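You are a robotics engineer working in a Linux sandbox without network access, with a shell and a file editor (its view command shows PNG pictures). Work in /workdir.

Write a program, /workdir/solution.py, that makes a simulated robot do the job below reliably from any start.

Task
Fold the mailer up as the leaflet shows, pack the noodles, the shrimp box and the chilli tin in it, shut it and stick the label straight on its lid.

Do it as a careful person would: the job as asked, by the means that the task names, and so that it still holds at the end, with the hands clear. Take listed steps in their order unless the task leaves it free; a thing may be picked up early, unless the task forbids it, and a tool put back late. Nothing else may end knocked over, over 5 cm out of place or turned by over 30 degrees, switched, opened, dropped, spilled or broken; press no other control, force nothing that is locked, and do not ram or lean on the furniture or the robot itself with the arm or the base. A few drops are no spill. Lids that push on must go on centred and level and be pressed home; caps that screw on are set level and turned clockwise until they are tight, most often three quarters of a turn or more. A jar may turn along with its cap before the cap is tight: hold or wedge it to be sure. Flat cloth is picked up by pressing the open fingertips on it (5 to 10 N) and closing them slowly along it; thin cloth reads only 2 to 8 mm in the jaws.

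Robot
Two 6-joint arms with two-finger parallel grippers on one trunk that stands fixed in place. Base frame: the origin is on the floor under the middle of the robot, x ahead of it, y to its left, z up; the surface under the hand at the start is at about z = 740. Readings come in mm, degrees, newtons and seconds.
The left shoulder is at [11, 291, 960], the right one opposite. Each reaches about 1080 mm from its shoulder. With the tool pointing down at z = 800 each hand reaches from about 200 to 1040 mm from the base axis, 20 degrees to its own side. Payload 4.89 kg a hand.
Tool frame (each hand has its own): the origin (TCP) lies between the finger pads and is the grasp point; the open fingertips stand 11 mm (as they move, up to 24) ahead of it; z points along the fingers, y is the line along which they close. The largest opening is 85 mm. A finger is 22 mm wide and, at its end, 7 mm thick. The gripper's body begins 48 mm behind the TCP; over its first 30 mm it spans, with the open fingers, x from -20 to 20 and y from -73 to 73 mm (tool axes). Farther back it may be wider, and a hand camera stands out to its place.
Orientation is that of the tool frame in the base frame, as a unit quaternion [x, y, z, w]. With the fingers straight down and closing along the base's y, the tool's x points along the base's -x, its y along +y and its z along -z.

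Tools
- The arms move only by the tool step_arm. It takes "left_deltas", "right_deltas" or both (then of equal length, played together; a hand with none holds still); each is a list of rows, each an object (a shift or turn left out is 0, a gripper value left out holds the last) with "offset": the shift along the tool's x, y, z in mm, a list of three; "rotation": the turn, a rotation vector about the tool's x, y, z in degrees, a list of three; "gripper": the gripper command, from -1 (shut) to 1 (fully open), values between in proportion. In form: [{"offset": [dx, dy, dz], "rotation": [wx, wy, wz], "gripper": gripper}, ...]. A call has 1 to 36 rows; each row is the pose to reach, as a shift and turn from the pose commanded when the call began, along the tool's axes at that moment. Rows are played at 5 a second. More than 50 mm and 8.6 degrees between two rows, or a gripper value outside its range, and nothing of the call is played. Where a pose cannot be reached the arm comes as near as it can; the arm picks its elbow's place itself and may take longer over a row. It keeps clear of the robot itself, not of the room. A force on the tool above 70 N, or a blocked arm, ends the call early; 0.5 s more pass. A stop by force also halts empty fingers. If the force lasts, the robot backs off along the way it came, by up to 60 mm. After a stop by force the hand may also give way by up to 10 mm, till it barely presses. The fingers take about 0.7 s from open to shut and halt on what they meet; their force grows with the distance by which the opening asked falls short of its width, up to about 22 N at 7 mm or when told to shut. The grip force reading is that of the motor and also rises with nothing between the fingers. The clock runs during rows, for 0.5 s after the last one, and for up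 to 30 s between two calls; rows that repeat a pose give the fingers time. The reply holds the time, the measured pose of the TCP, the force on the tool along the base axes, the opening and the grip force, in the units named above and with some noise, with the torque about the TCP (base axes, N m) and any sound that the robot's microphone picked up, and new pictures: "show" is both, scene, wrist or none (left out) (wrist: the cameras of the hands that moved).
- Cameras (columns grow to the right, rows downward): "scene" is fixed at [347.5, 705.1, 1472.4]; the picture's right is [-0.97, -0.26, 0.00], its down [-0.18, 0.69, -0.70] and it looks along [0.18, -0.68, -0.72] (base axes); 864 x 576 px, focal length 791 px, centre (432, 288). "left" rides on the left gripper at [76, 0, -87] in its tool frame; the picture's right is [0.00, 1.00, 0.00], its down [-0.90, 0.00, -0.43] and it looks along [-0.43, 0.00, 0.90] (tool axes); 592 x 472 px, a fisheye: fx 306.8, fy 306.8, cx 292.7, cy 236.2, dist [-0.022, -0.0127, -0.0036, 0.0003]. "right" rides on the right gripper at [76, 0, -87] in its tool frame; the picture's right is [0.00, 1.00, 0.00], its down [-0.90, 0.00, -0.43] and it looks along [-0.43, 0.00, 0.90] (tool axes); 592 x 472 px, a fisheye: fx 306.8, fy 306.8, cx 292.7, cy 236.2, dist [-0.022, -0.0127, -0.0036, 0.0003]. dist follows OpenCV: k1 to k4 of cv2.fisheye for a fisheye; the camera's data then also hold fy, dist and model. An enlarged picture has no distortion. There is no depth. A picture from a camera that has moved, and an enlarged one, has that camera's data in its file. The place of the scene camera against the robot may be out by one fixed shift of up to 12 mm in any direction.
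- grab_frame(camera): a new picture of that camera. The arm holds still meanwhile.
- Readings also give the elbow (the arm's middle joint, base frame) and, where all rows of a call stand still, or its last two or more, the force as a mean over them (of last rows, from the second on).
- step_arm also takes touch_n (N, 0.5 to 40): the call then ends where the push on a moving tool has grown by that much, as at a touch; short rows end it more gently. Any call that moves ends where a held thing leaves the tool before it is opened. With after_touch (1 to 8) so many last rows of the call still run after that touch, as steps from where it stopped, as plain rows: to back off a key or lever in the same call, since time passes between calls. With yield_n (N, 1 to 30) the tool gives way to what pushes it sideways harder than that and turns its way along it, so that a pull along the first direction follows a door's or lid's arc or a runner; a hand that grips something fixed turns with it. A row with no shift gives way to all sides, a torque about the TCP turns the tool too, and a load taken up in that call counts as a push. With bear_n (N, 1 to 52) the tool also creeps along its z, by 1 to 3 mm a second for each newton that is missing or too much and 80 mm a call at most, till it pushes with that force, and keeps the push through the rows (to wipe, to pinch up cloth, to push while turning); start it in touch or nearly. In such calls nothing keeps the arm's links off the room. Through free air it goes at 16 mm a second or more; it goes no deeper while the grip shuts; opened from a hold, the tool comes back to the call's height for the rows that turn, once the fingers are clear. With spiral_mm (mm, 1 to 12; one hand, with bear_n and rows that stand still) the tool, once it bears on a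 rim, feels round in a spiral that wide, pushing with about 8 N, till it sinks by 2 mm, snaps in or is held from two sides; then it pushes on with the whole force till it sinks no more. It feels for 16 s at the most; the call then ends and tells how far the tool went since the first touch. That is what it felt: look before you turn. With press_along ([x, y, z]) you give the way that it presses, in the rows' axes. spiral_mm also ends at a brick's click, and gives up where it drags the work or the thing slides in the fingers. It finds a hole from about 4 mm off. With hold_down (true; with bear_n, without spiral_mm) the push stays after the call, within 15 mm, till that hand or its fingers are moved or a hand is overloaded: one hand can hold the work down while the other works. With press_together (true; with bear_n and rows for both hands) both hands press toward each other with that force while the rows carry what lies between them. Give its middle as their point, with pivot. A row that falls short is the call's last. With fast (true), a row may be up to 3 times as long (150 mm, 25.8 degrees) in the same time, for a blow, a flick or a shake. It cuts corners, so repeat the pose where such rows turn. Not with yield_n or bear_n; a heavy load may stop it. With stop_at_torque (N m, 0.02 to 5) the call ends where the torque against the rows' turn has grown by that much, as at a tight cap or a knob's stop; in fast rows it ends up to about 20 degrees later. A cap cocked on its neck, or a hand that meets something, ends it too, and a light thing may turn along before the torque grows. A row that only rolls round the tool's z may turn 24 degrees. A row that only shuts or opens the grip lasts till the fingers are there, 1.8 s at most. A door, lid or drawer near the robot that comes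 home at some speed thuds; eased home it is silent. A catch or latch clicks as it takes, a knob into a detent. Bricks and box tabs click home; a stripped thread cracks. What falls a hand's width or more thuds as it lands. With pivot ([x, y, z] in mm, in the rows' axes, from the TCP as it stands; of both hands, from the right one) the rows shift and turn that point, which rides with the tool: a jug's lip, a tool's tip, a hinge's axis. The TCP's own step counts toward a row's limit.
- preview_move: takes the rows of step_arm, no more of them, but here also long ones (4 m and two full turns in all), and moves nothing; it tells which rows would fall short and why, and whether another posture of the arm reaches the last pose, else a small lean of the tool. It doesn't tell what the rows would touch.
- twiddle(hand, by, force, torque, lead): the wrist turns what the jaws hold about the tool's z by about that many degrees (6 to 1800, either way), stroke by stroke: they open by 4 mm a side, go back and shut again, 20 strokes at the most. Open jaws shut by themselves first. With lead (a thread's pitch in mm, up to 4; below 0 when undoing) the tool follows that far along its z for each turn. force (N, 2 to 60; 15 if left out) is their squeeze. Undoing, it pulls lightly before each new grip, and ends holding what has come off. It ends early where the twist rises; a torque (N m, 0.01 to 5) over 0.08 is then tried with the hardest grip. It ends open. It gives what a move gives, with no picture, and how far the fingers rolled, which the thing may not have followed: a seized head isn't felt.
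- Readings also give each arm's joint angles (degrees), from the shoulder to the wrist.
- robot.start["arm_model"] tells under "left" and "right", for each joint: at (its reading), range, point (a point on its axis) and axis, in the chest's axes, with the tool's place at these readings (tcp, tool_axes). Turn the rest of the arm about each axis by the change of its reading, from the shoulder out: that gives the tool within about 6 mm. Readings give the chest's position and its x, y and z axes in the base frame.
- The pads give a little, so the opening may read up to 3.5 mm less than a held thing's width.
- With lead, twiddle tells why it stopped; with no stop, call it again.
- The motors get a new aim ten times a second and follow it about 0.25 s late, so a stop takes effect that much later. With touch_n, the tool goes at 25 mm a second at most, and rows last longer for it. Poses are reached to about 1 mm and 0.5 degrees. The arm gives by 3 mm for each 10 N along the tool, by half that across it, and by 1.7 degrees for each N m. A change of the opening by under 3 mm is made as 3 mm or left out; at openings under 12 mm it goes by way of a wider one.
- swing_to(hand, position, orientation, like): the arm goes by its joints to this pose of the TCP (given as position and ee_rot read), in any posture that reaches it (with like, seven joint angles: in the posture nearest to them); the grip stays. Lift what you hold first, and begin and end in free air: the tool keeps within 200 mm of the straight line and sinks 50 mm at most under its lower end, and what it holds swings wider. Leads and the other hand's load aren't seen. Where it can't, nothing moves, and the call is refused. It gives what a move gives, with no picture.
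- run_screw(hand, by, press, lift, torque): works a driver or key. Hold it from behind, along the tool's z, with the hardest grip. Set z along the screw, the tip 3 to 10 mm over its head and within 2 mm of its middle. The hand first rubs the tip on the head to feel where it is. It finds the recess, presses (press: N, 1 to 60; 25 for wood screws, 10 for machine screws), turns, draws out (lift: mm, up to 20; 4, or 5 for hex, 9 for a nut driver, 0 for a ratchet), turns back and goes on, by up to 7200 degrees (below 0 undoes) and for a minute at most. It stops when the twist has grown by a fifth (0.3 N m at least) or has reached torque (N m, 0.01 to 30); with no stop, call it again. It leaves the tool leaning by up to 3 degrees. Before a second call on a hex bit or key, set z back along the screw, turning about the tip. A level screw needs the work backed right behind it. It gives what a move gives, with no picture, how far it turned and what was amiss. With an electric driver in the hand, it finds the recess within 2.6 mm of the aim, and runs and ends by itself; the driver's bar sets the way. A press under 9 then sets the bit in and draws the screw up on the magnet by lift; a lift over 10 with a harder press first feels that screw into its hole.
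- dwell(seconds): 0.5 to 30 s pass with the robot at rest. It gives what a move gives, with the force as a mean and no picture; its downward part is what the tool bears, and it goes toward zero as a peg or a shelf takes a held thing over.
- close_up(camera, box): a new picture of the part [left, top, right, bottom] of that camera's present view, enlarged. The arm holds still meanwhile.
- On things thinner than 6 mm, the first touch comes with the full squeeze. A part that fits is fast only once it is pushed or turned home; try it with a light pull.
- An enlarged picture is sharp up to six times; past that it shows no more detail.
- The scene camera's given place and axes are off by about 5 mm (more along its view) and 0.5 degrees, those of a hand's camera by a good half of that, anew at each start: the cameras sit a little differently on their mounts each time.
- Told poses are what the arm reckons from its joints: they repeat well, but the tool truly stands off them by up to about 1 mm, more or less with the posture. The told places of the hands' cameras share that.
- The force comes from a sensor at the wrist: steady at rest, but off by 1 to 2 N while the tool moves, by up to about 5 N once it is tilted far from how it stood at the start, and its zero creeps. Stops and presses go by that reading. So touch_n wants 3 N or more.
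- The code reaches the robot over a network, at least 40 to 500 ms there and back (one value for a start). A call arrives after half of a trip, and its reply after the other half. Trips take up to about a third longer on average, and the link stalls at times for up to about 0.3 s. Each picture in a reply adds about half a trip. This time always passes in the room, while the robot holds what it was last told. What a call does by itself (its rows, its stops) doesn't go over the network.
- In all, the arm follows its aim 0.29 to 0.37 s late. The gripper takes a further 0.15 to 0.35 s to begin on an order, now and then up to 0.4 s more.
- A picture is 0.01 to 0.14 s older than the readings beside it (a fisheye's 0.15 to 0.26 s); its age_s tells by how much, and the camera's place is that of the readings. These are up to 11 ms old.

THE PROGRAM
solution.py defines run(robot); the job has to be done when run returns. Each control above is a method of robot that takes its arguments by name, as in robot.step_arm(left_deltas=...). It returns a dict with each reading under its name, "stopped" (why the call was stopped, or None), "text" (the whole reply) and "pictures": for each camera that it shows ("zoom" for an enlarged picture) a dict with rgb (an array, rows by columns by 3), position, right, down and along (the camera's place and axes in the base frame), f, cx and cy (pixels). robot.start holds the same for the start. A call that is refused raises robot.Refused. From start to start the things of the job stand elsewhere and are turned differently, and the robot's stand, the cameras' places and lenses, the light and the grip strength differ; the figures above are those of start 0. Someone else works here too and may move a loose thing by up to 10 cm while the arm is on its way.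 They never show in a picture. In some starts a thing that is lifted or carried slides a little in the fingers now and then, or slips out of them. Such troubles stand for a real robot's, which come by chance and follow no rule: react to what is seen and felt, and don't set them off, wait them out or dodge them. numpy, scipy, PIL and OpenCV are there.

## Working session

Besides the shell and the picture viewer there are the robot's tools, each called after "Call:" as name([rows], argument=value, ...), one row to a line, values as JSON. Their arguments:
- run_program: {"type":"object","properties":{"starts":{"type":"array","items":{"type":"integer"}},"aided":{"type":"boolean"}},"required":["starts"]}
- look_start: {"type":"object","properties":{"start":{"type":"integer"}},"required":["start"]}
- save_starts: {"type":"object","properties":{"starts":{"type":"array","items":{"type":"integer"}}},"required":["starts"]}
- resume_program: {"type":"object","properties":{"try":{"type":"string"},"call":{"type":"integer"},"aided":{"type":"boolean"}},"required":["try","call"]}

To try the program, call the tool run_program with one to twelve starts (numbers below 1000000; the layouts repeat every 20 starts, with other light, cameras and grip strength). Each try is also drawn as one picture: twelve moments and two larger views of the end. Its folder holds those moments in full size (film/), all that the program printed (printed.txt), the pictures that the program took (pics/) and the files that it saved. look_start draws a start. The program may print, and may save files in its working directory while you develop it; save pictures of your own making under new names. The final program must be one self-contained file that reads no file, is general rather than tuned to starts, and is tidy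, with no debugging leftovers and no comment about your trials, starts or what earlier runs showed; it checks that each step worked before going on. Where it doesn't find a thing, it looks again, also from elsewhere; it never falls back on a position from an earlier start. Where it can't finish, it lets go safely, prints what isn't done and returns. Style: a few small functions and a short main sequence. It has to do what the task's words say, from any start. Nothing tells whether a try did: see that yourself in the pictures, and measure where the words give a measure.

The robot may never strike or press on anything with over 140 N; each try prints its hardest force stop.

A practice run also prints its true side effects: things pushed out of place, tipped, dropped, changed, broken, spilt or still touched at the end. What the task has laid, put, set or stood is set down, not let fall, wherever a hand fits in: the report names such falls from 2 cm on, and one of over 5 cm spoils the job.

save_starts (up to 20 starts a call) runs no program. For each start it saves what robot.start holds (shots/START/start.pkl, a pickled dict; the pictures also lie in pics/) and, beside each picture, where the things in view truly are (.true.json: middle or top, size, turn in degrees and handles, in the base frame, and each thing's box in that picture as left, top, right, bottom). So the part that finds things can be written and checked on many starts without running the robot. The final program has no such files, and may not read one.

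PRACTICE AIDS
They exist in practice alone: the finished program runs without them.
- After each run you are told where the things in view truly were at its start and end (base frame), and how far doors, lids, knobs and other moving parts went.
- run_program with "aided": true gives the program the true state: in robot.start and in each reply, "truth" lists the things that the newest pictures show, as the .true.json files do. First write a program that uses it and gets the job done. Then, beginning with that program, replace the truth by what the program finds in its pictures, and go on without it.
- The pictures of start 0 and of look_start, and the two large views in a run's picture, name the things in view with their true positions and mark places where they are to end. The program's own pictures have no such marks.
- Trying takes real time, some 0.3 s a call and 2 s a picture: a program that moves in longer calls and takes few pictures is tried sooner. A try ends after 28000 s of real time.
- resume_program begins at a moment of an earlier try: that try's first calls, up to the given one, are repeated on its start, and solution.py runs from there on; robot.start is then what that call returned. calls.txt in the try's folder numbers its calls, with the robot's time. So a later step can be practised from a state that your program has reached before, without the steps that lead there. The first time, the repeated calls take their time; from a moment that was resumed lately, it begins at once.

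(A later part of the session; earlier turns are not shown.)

View /workdir/tmp/sc0.png

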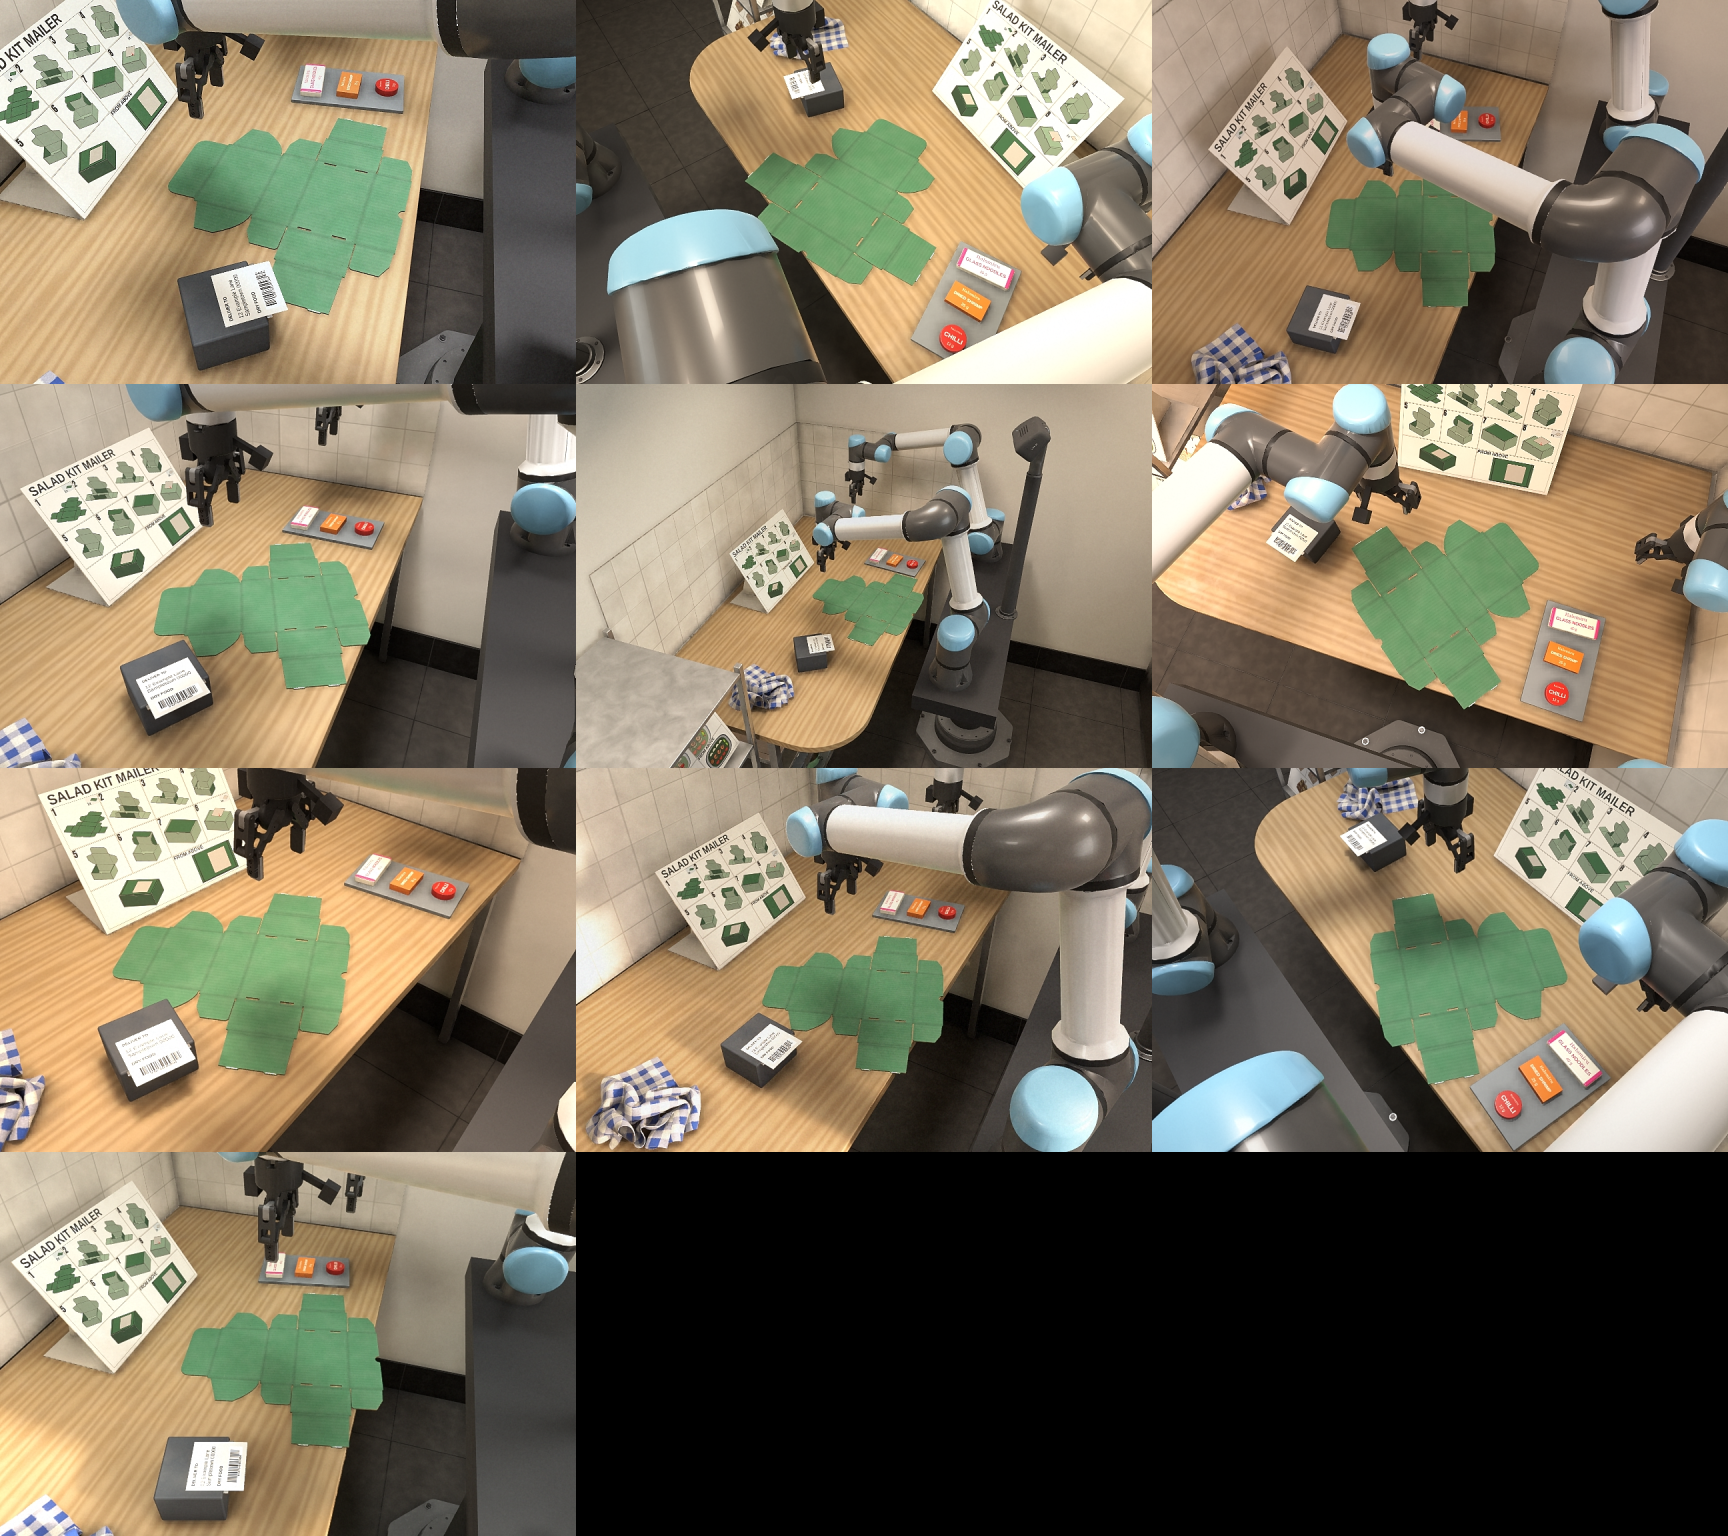

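View /workdir/tmp/sc1.png

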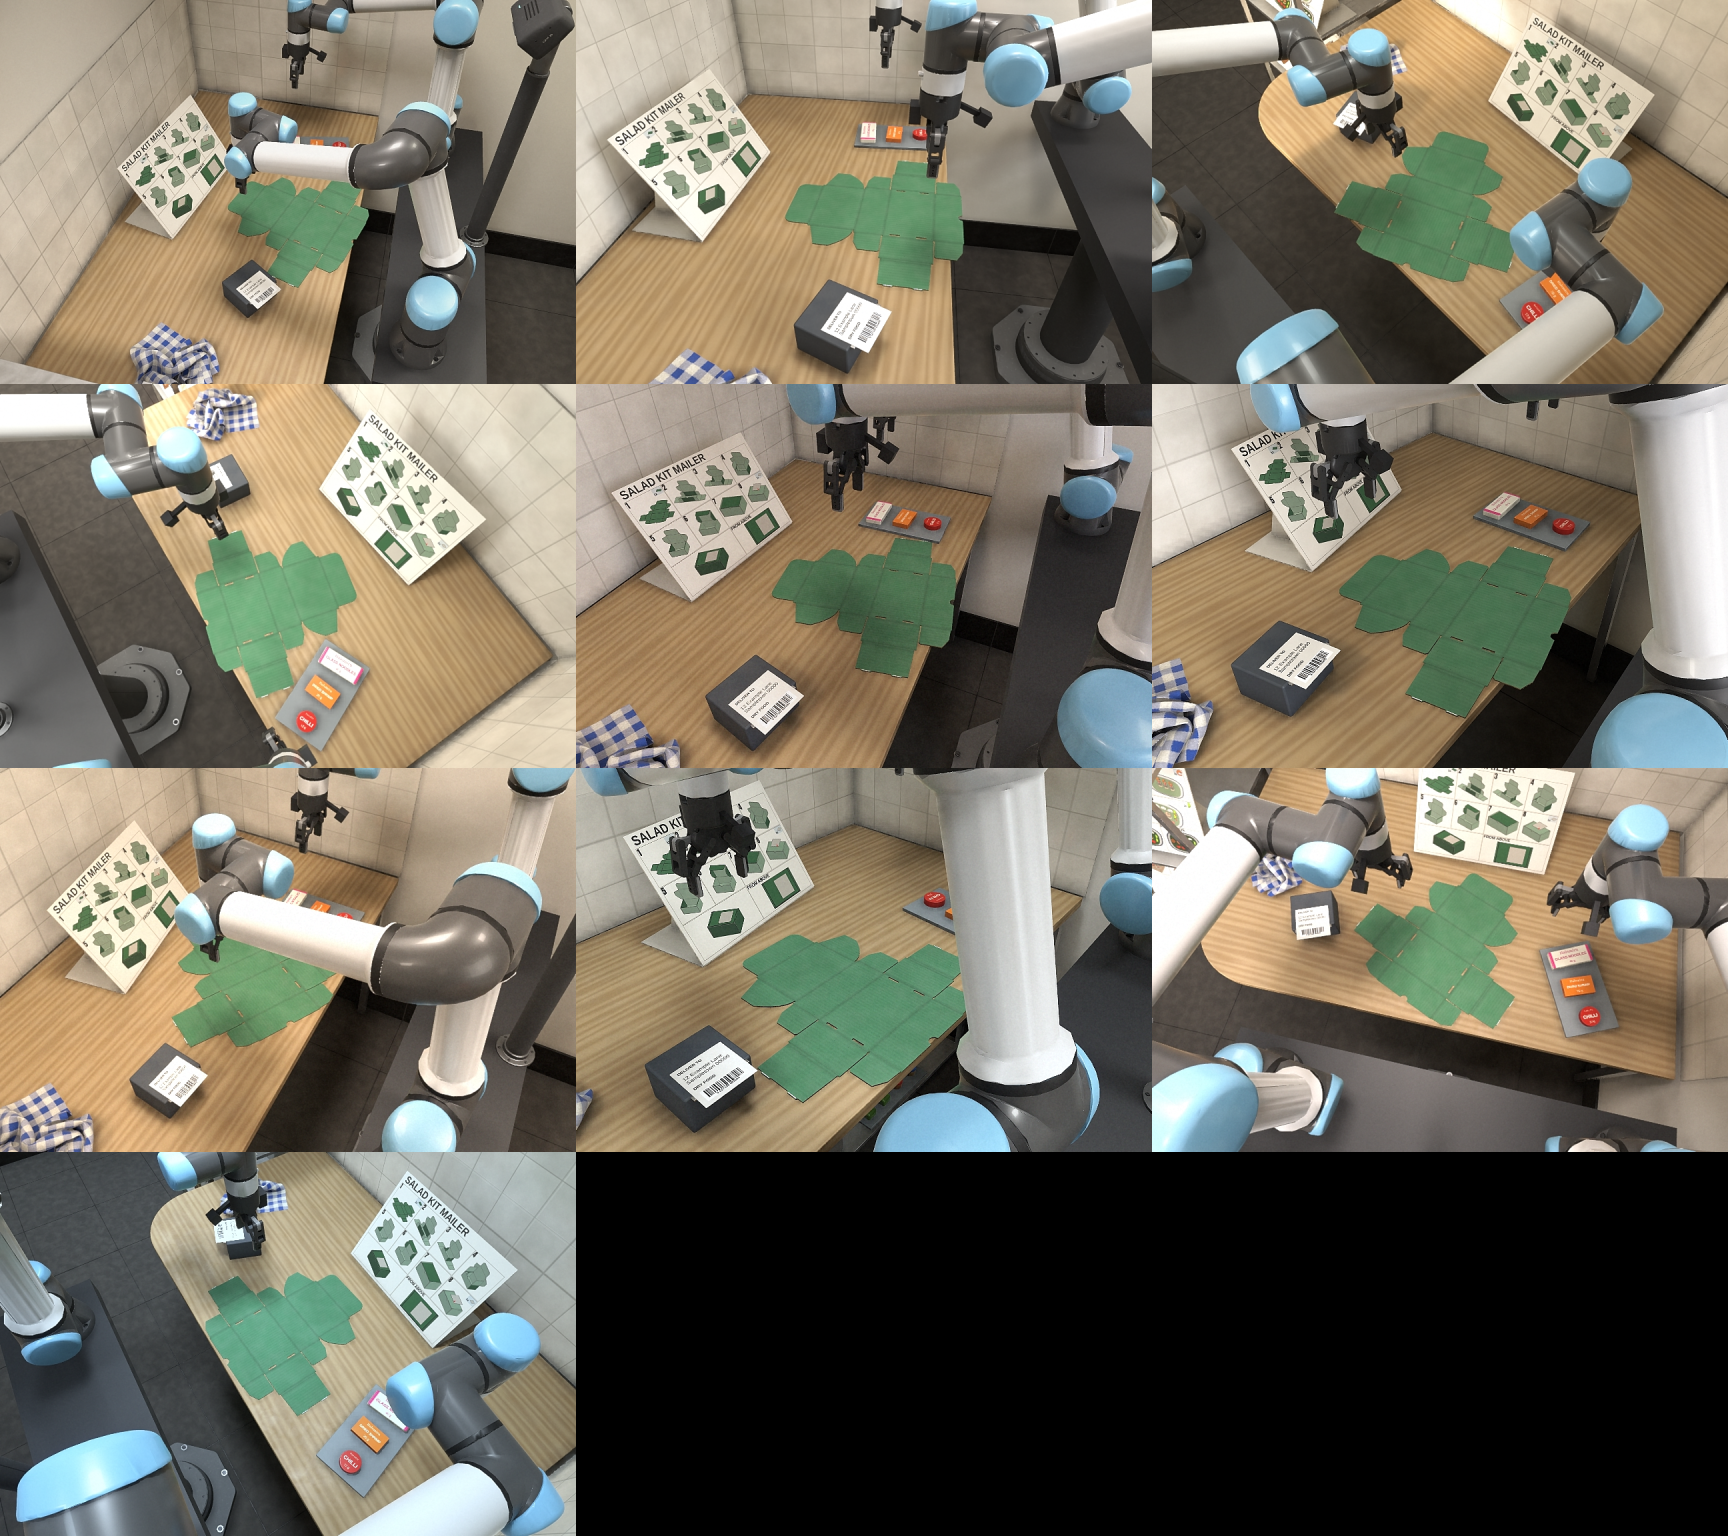

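```bash
cd /workdir; cat > solution.py <<'EOF'
import numpy as np, cv2, json
from scipy.spatial.transform import Rotation as Rot
def run(robot):
    for t in robot.start.get('truth',[]): print(t)
    print([k for k in dir(robot) if not k.startswith('_')])
    # look at leaflet with the right hand
    R0=Rot.from_quat([0,1,0,0])
    R=Rot.from_euler('y',-25,degrees=True)*R0
    r=robot.swing_to(hand='left',position=[500,350,1100],orientation=[0,1,0,0])
    print(r['text'])
    r=robot.swing_to(hand='right',position=[760,-40,1040],orientation=R.as_quat().tolist())
    print(r['text'])
    r=robot.grab_frame(camera='right')
    print(r.keys(), r['text'])
    for box in ([100,0,500,300],[130,30,310,180],[280,30,460,180],[130,150,310,300],[280,150,460,300]):
        r=robot.close_up(camera='right',box=box)
        print(r['text'], {k:v for k,v in r['pictures']['zoom'].items() if k!='rgb'}, r['pictures']['zoom']['rgb'].shape)
    r=robot.grab_frame(camera='scene')
EOF
```

```text
(no output)
```

Call:
run_program(starts=[0], aided=true)

```text
start 0: the program ran to its end; ended at 7 s after 9 calls; force stops 0; side effects: none; picture: runs/002_start0/film.png
truly, at the start (base frame, mm): mailer middle [443.0, -2.0, 741.0], turned -93.0 degrees; noodles middle [568.0, -365.0, 758.0], turned -83.0 degrees; mailer inside top [447.0, -2.0, 743.0], turned -93.0 degrees; shrimp box middle [480.0, -368.0, 758.0], turned -88.0 degrees; chilli tin middle [393.0, -381.0, 758.0], turned -85.0 degrees; label middle [519.0, 289.0, 815.0], turned -57.0 degrees; mailer left lid wing middle [644.0, 101.0, 741.0], turned to 0.0 degrees (shut 90.0, open 0.0); mailer lid middle [637.0, -14.0, 741.0], turned to -0.0 degrees (shut 90.0, open 0.0); mailer tuck flap middle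 [730.0, -19.0, 741.0], turned to -0.0 degrees (shut 90.0, open 0.0); mailer left back ear middle [547.0, 115.0, 741.0], turned to 0.0 degrees (shut 90.0, open 0.0); mailer back wall middle [541.0, -8.0, 741.0], turned to -0.0 degrees (shut 90.0, open 0.0); mailer right lid wing middle [630.0, -128.0, 741.0], turned to 0.0 degrees (shut 90.0, open 0.0); goods board middle [480.0, -373.0, 745.0], turned -85.0 degrees; mailer right back ear middle [532.0, -130.0, 741.0], turned to 0.0 degrees (shut 90.0, open 0.0); mailer left outer wall middle [451.0, 133.0, 741.0], turned to 0.0 degrees (shut 90.0, open 0.0); mailer left wall top middle [453.0, 172.0, 741.0], turned to 0.0 degrees (shut 90.0, open 0.0)
truly, at the end (base frame, mm): mailer middle [443.0, -2.0, 741.0], turned -93.0 degrees; noodles middle [568.0, -365.0, 758.0], turned -83.0 degrees; mailer inside top [447.0, -2.0, 743.0], turned -93.0 degrees; shrimp box middle [480.0, -368.0, 758.0], turned -88.0 degrees; chilli tin middle [393.0, -381.0, 758.0], turned -85.0 degrees; label middle [519.0, 289.0, 815.0], turned -57.0 degrees; mailer leaflet middle [967.0, -41.0, 873.0], turned -91.0 degrees; mailer tuck flap middle [730.0, -19.0, 741.0], turned to -0.0 degrees (shut 90.0, open 0.0); mailer lid middle [637.0, -14.0, 741.0], turned to -0.0 degrees (shut 90.0, open 0.0); label feeder middle [549.0, 310.0, 777.0], turned -57.0 degrees; mailer right lid wing middle [630.0, -128.0, 741.0], turned to 0.0 degrees (shut 90.0, open 0.0); mailer left lid wing middle [644.0, 101.0, 741.0], turned to 0.0 degrees (shut 90.0, open 0.0); mailer back wall middle [541.0, -8.0, 741.0], turned to -0.0 degrees (shut 90.0, open 0.0); mailer right back ear middle [532.0, -130.0, 741.0], turned to 0.0 degrees (shut 90.0, open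 0.0); mailer left inner wall middle [456.0, 212.0, 741.0], turned to 0.0 degrees (shut 90.0, open 0.0); mailer left back ear middle [547.0, 115.0, 741.0], turned to 0.0 degrees (shut 90.0, open 0.0)
truly, parts that move: mailer left lid wing turns from 90 (shut) to 0 (open) degrees: 0 at the start, 0 to 0 on the way, 0 at the end; mailer lid turns from 90 (shut) to 0 (open) degrees: -0 at the start, -0 to -0 on the way, -0 at the end; mailer tuck flap turns from 90 (shut) to 0 (open) degrees: -0 at the start, -0 to -0 on the way, -0 at the end; mailer left back ear turns from 90 (shut) to 0 (open) degrees: 0 at the start, 0 to 0 on the way, 0 at the end; mailer back wall turns from 90 (shut) to 0 (open) degrees: -0 at the start, -0 to -0 on the way, -0 at the end; mailer right lid wing turns from 90 (shut) to 0 (open) degrees: 0 at the start, 0 to 0 on the way, 0 at the end; mailer right back ear turns from 90 (shut) to 0 (open) degrees: 0 at the start, 0 to 0 on the way, 0 at the end; mailer left outer wall turns from 90 (shut) to 0 (open) degrees: 0 at the start, 0 to 0 on the way, 0 at the end
01]
right_grip_width: 85.2
right_grasp_force: 0.1
right_joint angles: [-12.0, 7.3, 0.0, 100.1, 107.5, 90.0, -12.1]
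right_elbow: [114.9, -424.2, 1382.0]
chest position: [0.0, 0.1, 960.0]
chest axes: [[1.0, 0.0002, 0.0], [-0.0002, 1.0, 0.0], [0.0, 0.0, 1.0]]
t: 3.6
left_position: [500.0, 350.4, 1099.6]
left_ee_rot: [-0.001, 1.0, 0.0, 0.0]
left_contact_force: [-0.2, 0.3, 0.1]
left_torque: [-0.02, -0.04, -0.01]
left_grip_width: 85.2
left_grasp_force: 0.0
left_joint angles: [-8.5, -8.8, 0.0, 104.4, 95.6, 90.0, -8.4]
left_elbow: [-3.1, 404.0, 1380.1]
right_position: [759.7, -39.2, 1040.4]
right_ee_rot: [0.002, 0.977, -0.004, 0.215]
right_contact_force: [-0.4, -0.4, -0.3]
right_torque: [0.07, -0.1, 0.03]
right_grip_width: 85.2
right_grasp_force: 0.0
right_joint angles: [21.7, 32.2, 0.0, 72.5, 127.6, 99.5, 20.1]
right_elbow: [267.9, -329.8, 1319.9]
chest position: [0.0, 0.3, 960.0]
chest axes: [[1.0, 0.0004, 0.0], [-0.0004, 1.0, -0.0001], [0.0, 0.0001, 1.0]]
dict_keys(['stopped', 'text', 'taken', 'truth', 'pictures']) taken
0.84 times; it has an f, cx and cy of its own {'position': array([ 653.8,  -40.4, 1085.9]), 'right': array([ 7.0e-04,  1.0e+00, -1.7e-03]), 'down': array([0.6353, 0.0009, 0.7722]), 'along': array([ 0.7722, -0.0017, -0.6353]), 'f': 258.3, 'cx': 276.5, 'cy': 442.3, 'age_s': 0.243} (592, 592, 3)
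2.37 times; it has an f, cx and cy of its own {'position': array([ 653.8,  -40.5, 1086. ]), 'right': array([ 9.0e-04,  1.0e+00, -1.8e-03]), 'down': array([0.6353, 0.0009, 0.7722]), 'along': array([ 0.7722, -0.0018, -0.6353]), 'f': 725.7, 'cx': 542.5, 'cy': 706.9, 'age_s': 0.242} (592, 592, 3)
2.33 times; it has an f, cx and cy of its own {'position': array([ 653.8,  -40.5, 1086. ]), 'right': array([ 9.0e-04,  1.0e+00, -1.9e-03]), 'down': array([0.6353, 0.0009, 0.7722]), 'along': array([ 0.7722, -0.0019, -0.6353]), 'f': 715.9, 'cx': 35.6, 'cy': 705.0, 'age_s': 0.237} (592, 592, 3)
2.88 times; it has an f, cx and cy of its own {'position': array([ 653.8,  -40.5, 1085.9]), 'right': array([ 9.0e-04,  1.0e+00, -1.9e-03]), 'down': array([0.6354, 0.0009, 0.7722]), 'along': array([ 0.7722, -0.002 , -0.6354]), 'f': 882.8, 'cx': 540.6, 'cy': 334.7, 'age_s': 0.235} (592, 592, 3)
2.85 times; it has an f, cx and cy of its own {'position': array([ 653.8,  -40.5, 1085.9]), 'right': array([ 9.0e-04,  1.0e+00, -1.9e-03]), 'down': array([0.6354, 0.001 , 0.7722]), 'along': array([ 0.7722, -0.0019, -0.6354]), 'f': 874.6, 'cx': 36.9, 'cy': 334.7, 'age_s': 0.243} (592, 592, 3)
```

```bash
cd /workdir; ls -R runs/002_start0 | head -60; cat runs/002_start0/calls.txt; sed -n 17,18p runs/002_start0/printed.txt
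```

```text
runs/002_start0:
calls.txt
film
film.png
pics
printed.txt
solution.py

runs/002_start0/film:
00_0s.png
01_0s.png
02_5s.png
03_5s.png
04_5s.png
05_5s.png
06_6s.png
07_6s.png
08_6s.png
09_6s.png
10_7s.png
11_7s.png

runs/002_start0/pics:
000_left.json
000_left.png
000_right.json
000_right.png
000_scene.json
000_scene.png
003_right.json
003_right.png
004_zoom.json
004_zoom.png
005_zoom.json
005_zoom.png
006_zoom.json
006_zoom.png
008_zoom.json
008_zoom.png
009_zoom.json
009_zoom.png
010_scene.json
010_scene.png
1 1.9 s swing_to
2 3.6 s swing_to
3 3.9 s grab_frame
4 4.3 s close_up
5 4.7 s close_up
6 5.1 s close_up
7 5.5 s close_up
8 5.9 s close_up
9 6.3 s grab_frame
['Refused', 'start']
t: 1.9
```

View /workdir/runs/002_start0/pics/003_right.png

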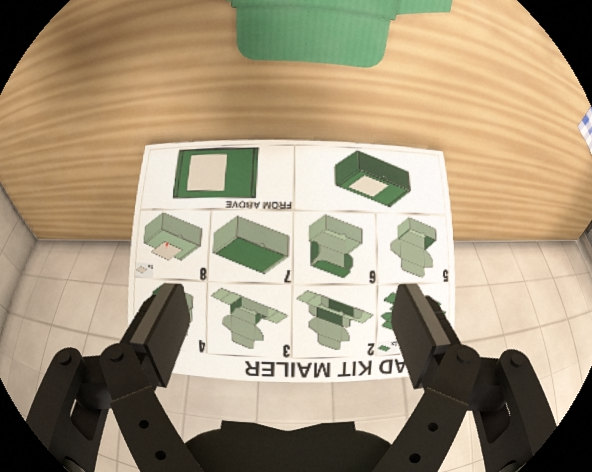

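```bash
cd /workdir; python3 -c "
import cv2, numpy as np
d='runs/002_start0/pics/'
i=[cv2.imread(d+f'00{k}_zoom.png') for k in (5,6,8,9)]
cv2.imwrite('tmp/a.png',np.vstack([np.hstack(i[:2]),np.hstack(i[2:])])[::-1,::-1])
"
```

```text
(no output)
```

View /workdir/tmp/a.png

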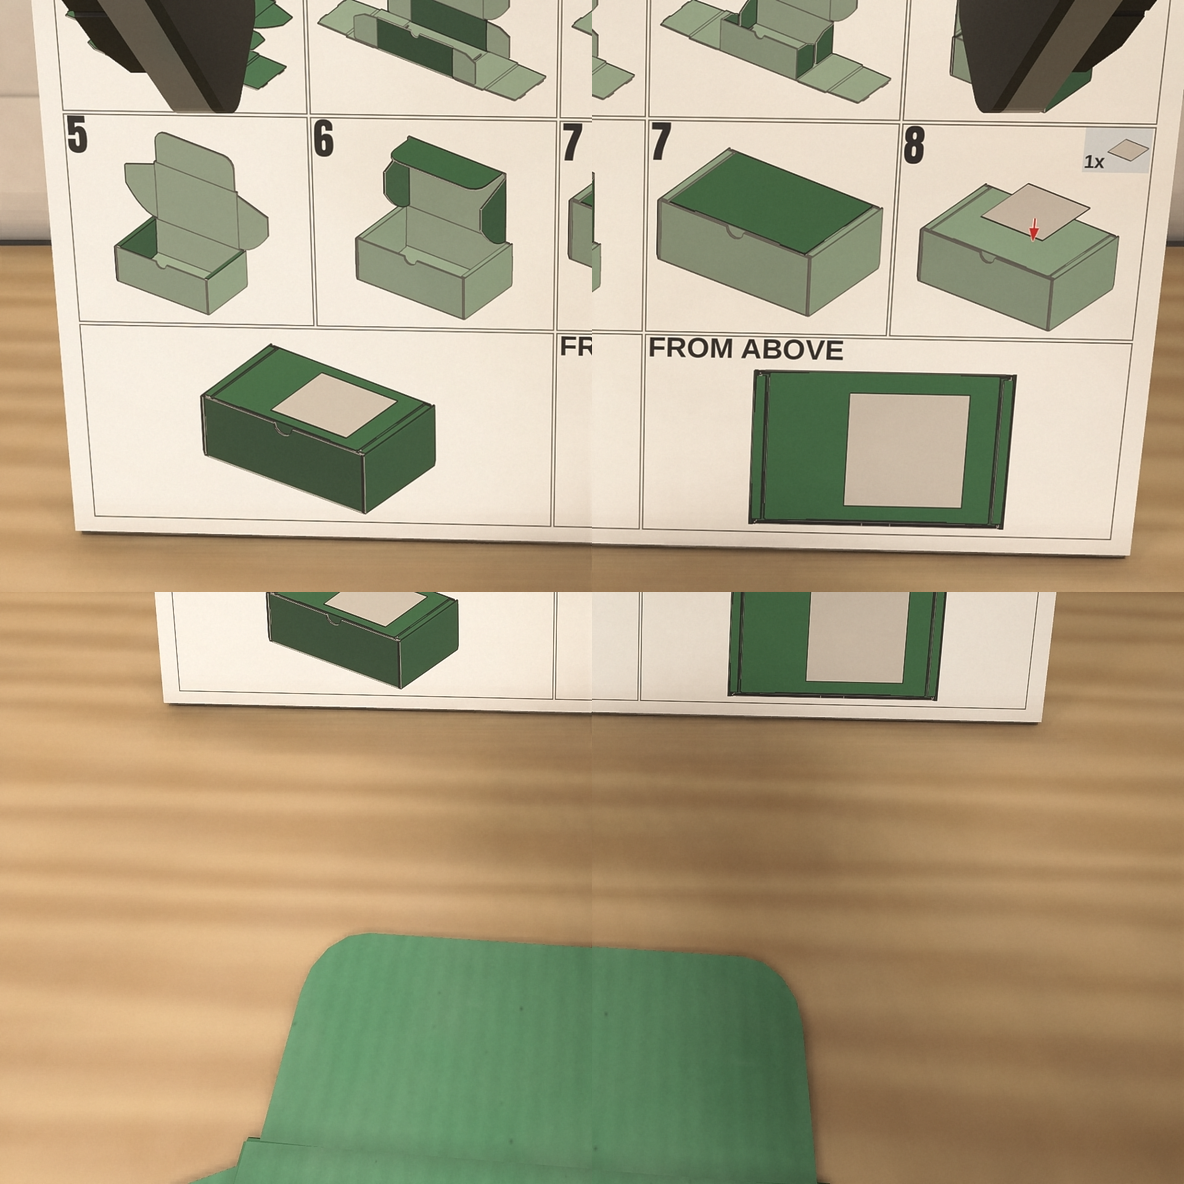

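```bash
cd /workdir; cat > solution.py <<'EOF'
import numpy as np, cv2, json
from scipy.spatial.transform import Rotation as Rot
def run(robot):
    T={}
    def upd(r):
        for t in r.get('truth',[]): T[t['name']]=t
    upd(robot.start)
    R0=Rot.from_quat([0,1,0,0])
    R=Rot.from_euler('y',-45,degrees=True)*R0
    r=robot.swing_to(hand='left',position=[500,350,1100],orientation=[0,1,0,0])
    r=robot.swing_to(hand='right',position=[800,-40,1100],orientation=R.as_quat().tolist())
    r=robot.grab_frame(camera='right'); upd(r)
    for box in ([120,120,310,270],[280,120,470,270]):
        r=robot.close_up(camera='right',box=box)
    R=Rot.from_euler('y',25.5,degrees=True)*R0
    for p in ([480,-10,1100],[560,-10,930],[400,-10,930],[440,-150,900]):
        r=robot.swing_to(hand='right',position=p,orientation=R.as_quat().tolist())
        robot.dwell(seconds=0.5)
        r=robot.grab_frame(camera='right'); upd(r)
        r=robot.close_up(camera='right',box=[140,60,450,370]); upd(r)
    r=robot.swing_to(hand='right',position=[480,-370,900],orientation=R.as_quat().tolist())
    robot.dwell(seconds=0.5)
    r=robot.grab_frame(camera='right'); upd(r)
    r=robot.swing_to(hand='left',position=[440,150,900],orientation=R.as_quat().tolist())
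    robot.dwell(seconds=0.5)
    r=robot.grab_frame(camera='left'); upd(r)
    r=robot.close_up(camera='left',box=[140,60,450,370]); upd(r)
    Rz=Rot.from_euler('z',33,degrees=True)
    R=Rz*Rot.from_euler('y',-50,degrees=True)*R0
    r=robot.swing_to(hand='left',position=[420,225,830],orientation=R.as_quat().tolist())
    robot.dwell(seconds=0.5)
    r=robot.grab_frame(camera='left'); upd(r)
    r=robot.grab_frame(camera='scene'); upd(r)
    r=robot.close_up(camera='scene',box=[250,380,450,570]); upd(r)
    json.dump(T,open('truth_all.json','w'))
EOF
```

```text
(no output)
```

Call:
run_program(starts=[0], aided=true)

```text
start 0: the program ran to its end; ended at 35 s after 33 calls; force stops 0; side effects: none; picture: runs/003_start0/film.png
truly, at the start (base frame, mm): mailer middle [443.0, -2.0, 741.0], turned -93.0 degrees; noodles middle [568.0, -365.0, 758.0], turned -83.0 degrees; mailer inside top [447.0, -2.0, 743.0], turned -93.0 degrees; shrimp box middle [480.0, -368.0, 758.0], turned -88.0 degrees; chilli tin middle [393.0, -381.0, 758.0], turned -85.0 degrees; label middle [519.0, 289.0, 815.0], turned -57.0 degrees; mailer left lid wing middle [644.0, 101.0, 741.0], turned to 0.0 degrees (shut 90.0, open 0.0); mailer lid middle [637.0, -14.0, 741.0], turned to -0.0 degrees (shut 90.0, open 0.0); mailer tuck flap middle [730.0, -19.0, 741.0], turned to -0.0 degrees (shut 90.0, open 0.0); mailer left back ear middle [547.0, 115.0, 741.0], turned to 0.0 degrees (shut 90.0, open 0.0); mailer back wall middle [541.0, -8.0, 741.0], turned to -0.0 degrees (shut 90.0, open 0.0); mailer right lid wing middle [630.0, -128.0, 741.0], turned to 0.0 degrees (shut 90.0, open 0.0); goods board middle [480.0, -373.0, 745.0], turned -85.0 degrees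; mailer right back ear middle [532.0, -130.0, 741.0], turned to 0.0 degrees (shut 90.0, open 0.0); mailer left outer wall middle [451.0, 133.0, 741.0], turned to 0.0 degrees (shut 90.0, open 0.0); mailer left wall top middle [453.0, 172.0, 741.0], turned to 0.0 degrees (shut 90.0, open 0.0)
truly, at the end (base frame, mm): mailer middle [443.0, -2.0, 741.0], turned -93.0 degrees; noodles middle [568.0, -365.0, 758.0], turned -83.0 degrees; mailer inside top [447.0, -2.0, 743.0], turned -93.0 degrees; shrimp box middle [480.0, -368.0, 758.0], turned -88.0 degrees; chilli tin middle [393.0, -381.0, 758.0], turned -85.0 degrees; label middle [519.0, 289.0, 815.0], turned -57.0 degrees; mailer left inner wall middle [456.0, 212.0, 741.0], turned to 0.0 degrees (shut 90.0, open 0.0); mailer left wall top middle [453.0, 172.0, 741.0], turned to 0.0 degrees (shut 90.0, open 0.0); mailer left outer wall middle [451.0, 133.0, 741.0], turned to 0.0 degrees (shut 90.0, open 0.0); mailer left front ear middle [354.0, 126.0, 741.0], turned to -0.0 degrees (shut 90.0, open 0.0); goods board middle [480.0, -373.0, 745.0], turned -85.0 degrees; label feeder middle [549.0, 310.0, 777.0], turned -57.0 degrees; mailer left back ear middle [547.0, 115.0, 741.0], turned to 0.0 degrees (shut 90.0, open 0.0); mailer right inner wall middle [430.0, -216.0, 741.0], turned to 0.0 degrees (shut 90.0, open 0.0); mailer front wall middle [345.0, 4.0, 741.0], turned to 0.0 degrees (shut 90.0, open 0.0); mailer right wall top middle [433.0, -177.0, 741.0], turned to 0.0 degrees (shut 90.0, open 0.0)
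truly, parts that move: mailer left lid wing turns from 90 (shut) to 0 (open) degrees: 0 at the start, 0 to 0 on the way, 0 at the end; mailer lid turns from 90 (shut) to 0 (open) degrees: -0 at the start, -0 to -0 on the way, -0 at the end; mailer tuck flap turns from 90 (shut) to 0 (open) degrees: -0 at the start, -0 to -0 on the way, -0 at the end; mailer left back ear turns from 90 (shut) to 0 (open) degrees: 0 at the start, 0 to 0 on the way, 0 at the end; mailer back wall turns from 90 (shut) to 0 (open) degrees: -0 at the start, -0 to -0 on the way, -0 at the end; mailer right lid wing turns from 90 (shut) to 0 (open) degrees: 0 at the start, 0 to 0 on the way, 0 at the end; mailer right back ear turns from 90 (shut) to 0 (open) degrees: 0 at the start, 0 to 0 on the way, 0 at the end; mailer left outer wall turns from 90 (shut) to 0 (open) degrees: 0 at the start, 0 to 0 on the way, 0 at the end
```

```bash
cd /workdir; ls runs/003_start0 runs/003_start0/pics | tr '\n' ' '; python3 -c "
import json,numpy as np
T=json.load(open('runs/003_start0/truth_all.json'))
a=np.radians(-3.3); R=np.array([[np.cos(a),-np.sin(a)],[np.sin(a),np.cos(a)]]); c=np.array([443,-2])
f=lambda p:(R.T@(np.array(p[:2])-c)).round(1)
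for n,t in T.items():
    if 'pivot' in t: print(n,f(t['centre']),'piv',f(t['pivot']),[f(h) for h in t.get('handles',[])],t['shut_open'])
    else: print(t)
"
python3 -c "
import cv2, numpy as np,glob
fs=sorted(glob.glob('runs/003_start0/pics/*zoom.png'))
i=[cv2.imread(f) for f in fs[:2]]
cv2.imwrite('tmp/a.png',np.hstack(i[:2])[::-1,::-1])
"
```

```text
runs/003_start0: calls.txt film film.png pics printed.txt solution.py truth_all.json  runs/003_start0/pics: 000_left.json 000_left.png 000_right.json 000_right.png 000_scene.json 000_scene.png 003_right.json 003_right.png 004_zoom.json 004_zoom.png 005_zoom.json 005_zoom.png 009_right.json 009_right.png 010_zoom.json 010_zoom.png 014_right.json 014_right.png 015_zoom.json 015_zoom.png 019_right.json 019_right.png 020_zoom.json 020_zoom.png 023_right.json 023_right.png 024_zoom.json 024_zoom.png 028_right.json 028_right.png 031_left.json 031_left.png 032_zoom.json 032_zoom.png 036_left.json 036_left.png 037_scene.json 037_scene.png 038_zoom.json 038_zoom.png {'name': 'mailer', 'centre': [443.0, -2.0, 741.0], 'size': [196.0, 123.0, 3.0], 'yaw': -93.0, 'tilt': 0, 'foot_top_z': [740.0, 743.0]}
{'name': 'noodles', 'centre': [568.0, -365.0, 758.0], 'size': [120.0, 50.0, 17.0], 'yaw': -83.0, 'tilt': 0, 'foot_top_z': [750.0, 767.0]}
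{'name': 'mailer inside', 'top': [447.0, -2.0, 743.0], 'size': [152.0, 96.0], 'yaw': -93.0}
{'name': 'shrimp box', 'centre': [480.0, -368.0, 758.0], 'size': [85.0, 50.0, 16.0], 'yaw': -88.0, 'tilt': 0, 'foot_top_z': [750.0, 766.0]}
{'name': 'chilli tin', 'centre': [393.0, -381.0, 758.0], 'size': [54.0, 54.0, 16.0], 'yaw': -85.0, 'tilt': 0, 'foot_top_z': [750.0, 766.0]}
{'name': 'label', 'centre': [519.0, 289.0, 815.0], 'size': [92.0, 92.0, 0.0], 'yaw': -57.0, 'tilt': 0, 'foot_top_z': [814.0, 816.0]}
mailer left lid wing [194.7 114.4] piv [193.4  86.3] [array([206.2, 142.1])] [90.0, 0.0]
mailer lid [194.4  -0.8] piv [134.2  -0.3] [] [90.0, 0.0]
mailer tuck flap [287.5  -0.5] piv [254.4  -0.4] [array([312.6,  -1. ])] [90.0, 0.0]
mailer left back ear [ 97.1 122.8] piv [98.7 94.8] [array([ 92.8, 144.6])] [90.0, 0.0]
mailer back wall [98.2 -0.3] piv [61.1 -0.5] [] [90.0, 0.0]
mailer right lid wing [ 193.9 -115. ] piv [192.3 -87.1] [array([ 206.6, -143.3])] [90.0, 0.0]
{'name': 'goods board', 'centre': [480.0, -373.0, 745.0], 'size': [150.0, 260.0, 10.0], 'yaw': -85.0, 'tilt': 0, 'foot_top_z': [740.0, 750.0]}
mailer right back ear [  96.2 -122.7] piv [ 98.7 -95.5] [array([  92.5, -144.9])] [90.0, 0.0]
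mailer left outer wall [  0.2 135.2] piv [ 0.3 98.2] [] [90.0, 0.0]
mailer left wall top [ -0.  174.3] piv [1.000e-01 1.713e+02] [] [90.0, 0.0]
{'name': 'mailer leaflet', 'centre': [967.0, -41.0, 873.0], 'size': [420.0, 193.0, 265.0], 'yaw': -91.0, 'tilt': 0, 'foot_top_z': [740.0, 1005.0]}
{'name': 'label feeder', 'centre': [549.0, 310.0, 777.0], 'size': [120.0, 118.0, 75.0], 'yaw': -57.0, 'tilt': 0, 'foot_top_z': [740.0, 815.0]}
mailer left inner wall [  0.7 214.4] piv [ -0.3 178.3] [array([  0. , 242.4])] [90.0, 0.0]
mailer right outer wall [  -0.2 -135.2] piv [ -0.3 -98.2] [] [90.0, 0.0]
mailer front wall [-98.2   0.3] piv [-61.1  -0.5] [] [90.0, 0.0]
mailer right wall top [ 1.000e-01 -1.753e+02] piv [-1.000e-01 -1.713e+02] [] [90.0, 0.0]
mailer right front ear [ -97.1 -122.8] piv [-98.7 -94.8] [array([ -92.8, -144.6])] [90.0, 0.0]
mailer left front ear [-96.2 122.7] piv [-98.6  94.5] [array([-92.4, 143.9])] [90.0, 0.0]
mailer right inner wall [  -0.7 -214.4] piv [  -0.7 -178.3] [array([  -0. , -242.4])] [90.0, 0.0]
```

View /workdir/tmp/a.png

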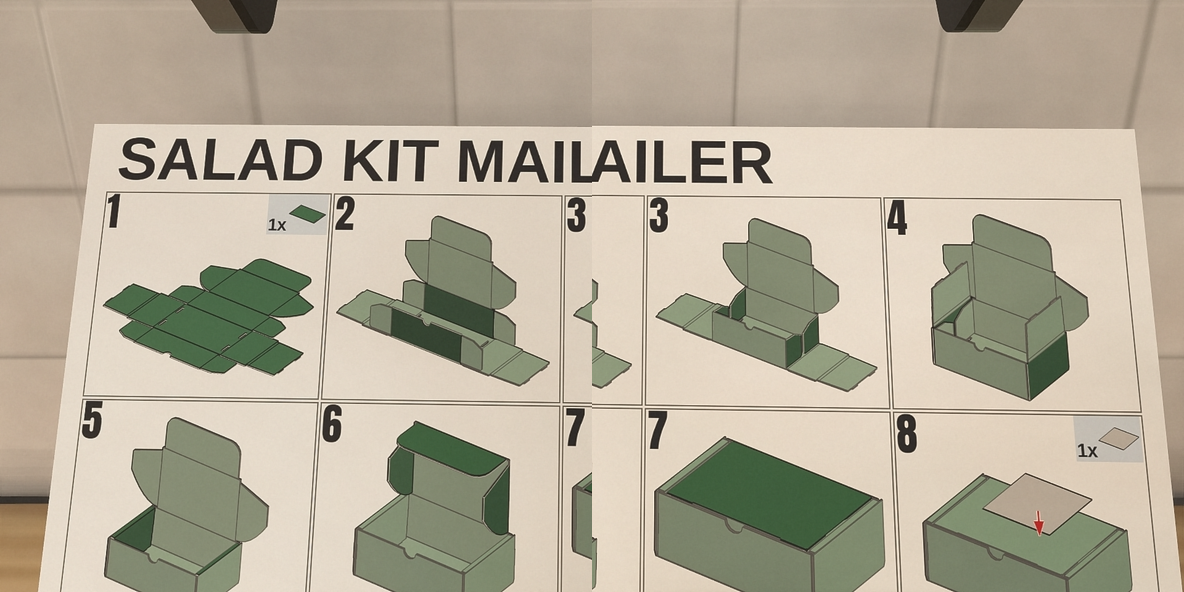

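```bash
cd /workdir; cat > vis.py <<'EOF'
import numpy as np, cv2, json
def load(path):
    p=json.load(open(path.replace('.png','.json')))
    p={k:(np.array(v) if isinstance(v,list) else v) for k,v in p.items()}
    p['rgb']=cv2.imread(path)[:,:,::-1].copy()
    return p
def project(p,X):
    X=np.asarray(X,float); d=X-p['position']
    x,y,z=d@p['right'],d@p['down'],d@p['along']
    if p.get('model')=='fisheye':
        r=np.hypot(x,y)+1e-9; th=np.arctan2(r,z); k=p['dist']
        td=th*(1+k[0]*th**2+k[1]*th**4+k[2]*th**6+k[3]*th**8)
        return np.stack([p['cx']+p['f']*td*x/r,p['cy']+p['fy']*td*y/r],-1)
    z=np.where(z>1,z,1e-3)
    return np.stack([p['cx']+p['f']*x/z,p['cy']+p['f']*y/z],-1)
def ortho(p,c,yaw,us,vs,z,res):
    u=np.arange(us[1],us[0],-res); v=np.arange(vs[1],vs[0],-res)
    U,V=np.meshgrid(u,v,indexing='ij'); a=np.radians(yaw)
    X=np.stack([c[0]+U*np.cos(a)-V*np.sin(a),c[1]+U*np.sin(a)+V*np.cos(a),np.full(U.shape,z)],-1)
    m=project(p,X).astype(np.float32)
    return cv2.remap(p['rgb'],m[...,0],m[...,1],cv2.INTER_CUBIC)
def grid(im,us,vs,res,step=20):
    im=im.copy()
    for u in range(int(np.ceil(us[0]/step))*step,int(us[1]),step):
        y=int(round((us[1]-u)/res)); ov=im.copy(); cv2.line(ov,(0,y),(im.shape[1],y),(255,255,255),1); im=cv2.addWeighted(ov,.25,im,.75,0); cv2.putText(im,str(u),(0,y),0,.4,(0,0,255),1)
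    for v in range(int(np.ceil(vs[0]/step))*step,int(vs[1]),step):
        x=int(round((vs[1]-v)/res)); ov=im.copy(); cv2.line(ov,(x,0),(x,im.shape[0]),(255,255,255),1); im=cv2.addWeighted(ov,.25,im,.75,0); cv2.putText(im,str(v),(x,12),0,.4,(0,0,255),1)
    return im
EOF
python3 -c "
from vis import *
d='runs/003_start0/pics/'
p=load(d+'009_right.png')
us,vs=(-160,340),(-270,270)
im=grid(ortho(p,(443,-2),-3.3,us,vs,742.5,0.45),us,vs,0.45)
cv2.imwrite('tmp/a.png',im[:,:,::-1])
i=[cv2.imread(d+f) for f in ('015_zoom.png','020_zoom.png','024_zoom.png','032_zoom.png')]
cv2.imwrite('tmp/b.png',np.vstack([np.hstack(i[:2]),np.hstack(i[2:])])[::-1,::-1])
i=[cv2.imread(d+f) for f in ('028_right.png','036_left.png')]+[cv2.resize(cv2.imread(d+'038_zoom.png'),(500,472))]
cv2.imwrite('tmp/c.png',np.hstack(i))
"
```

```text
(no output)
```

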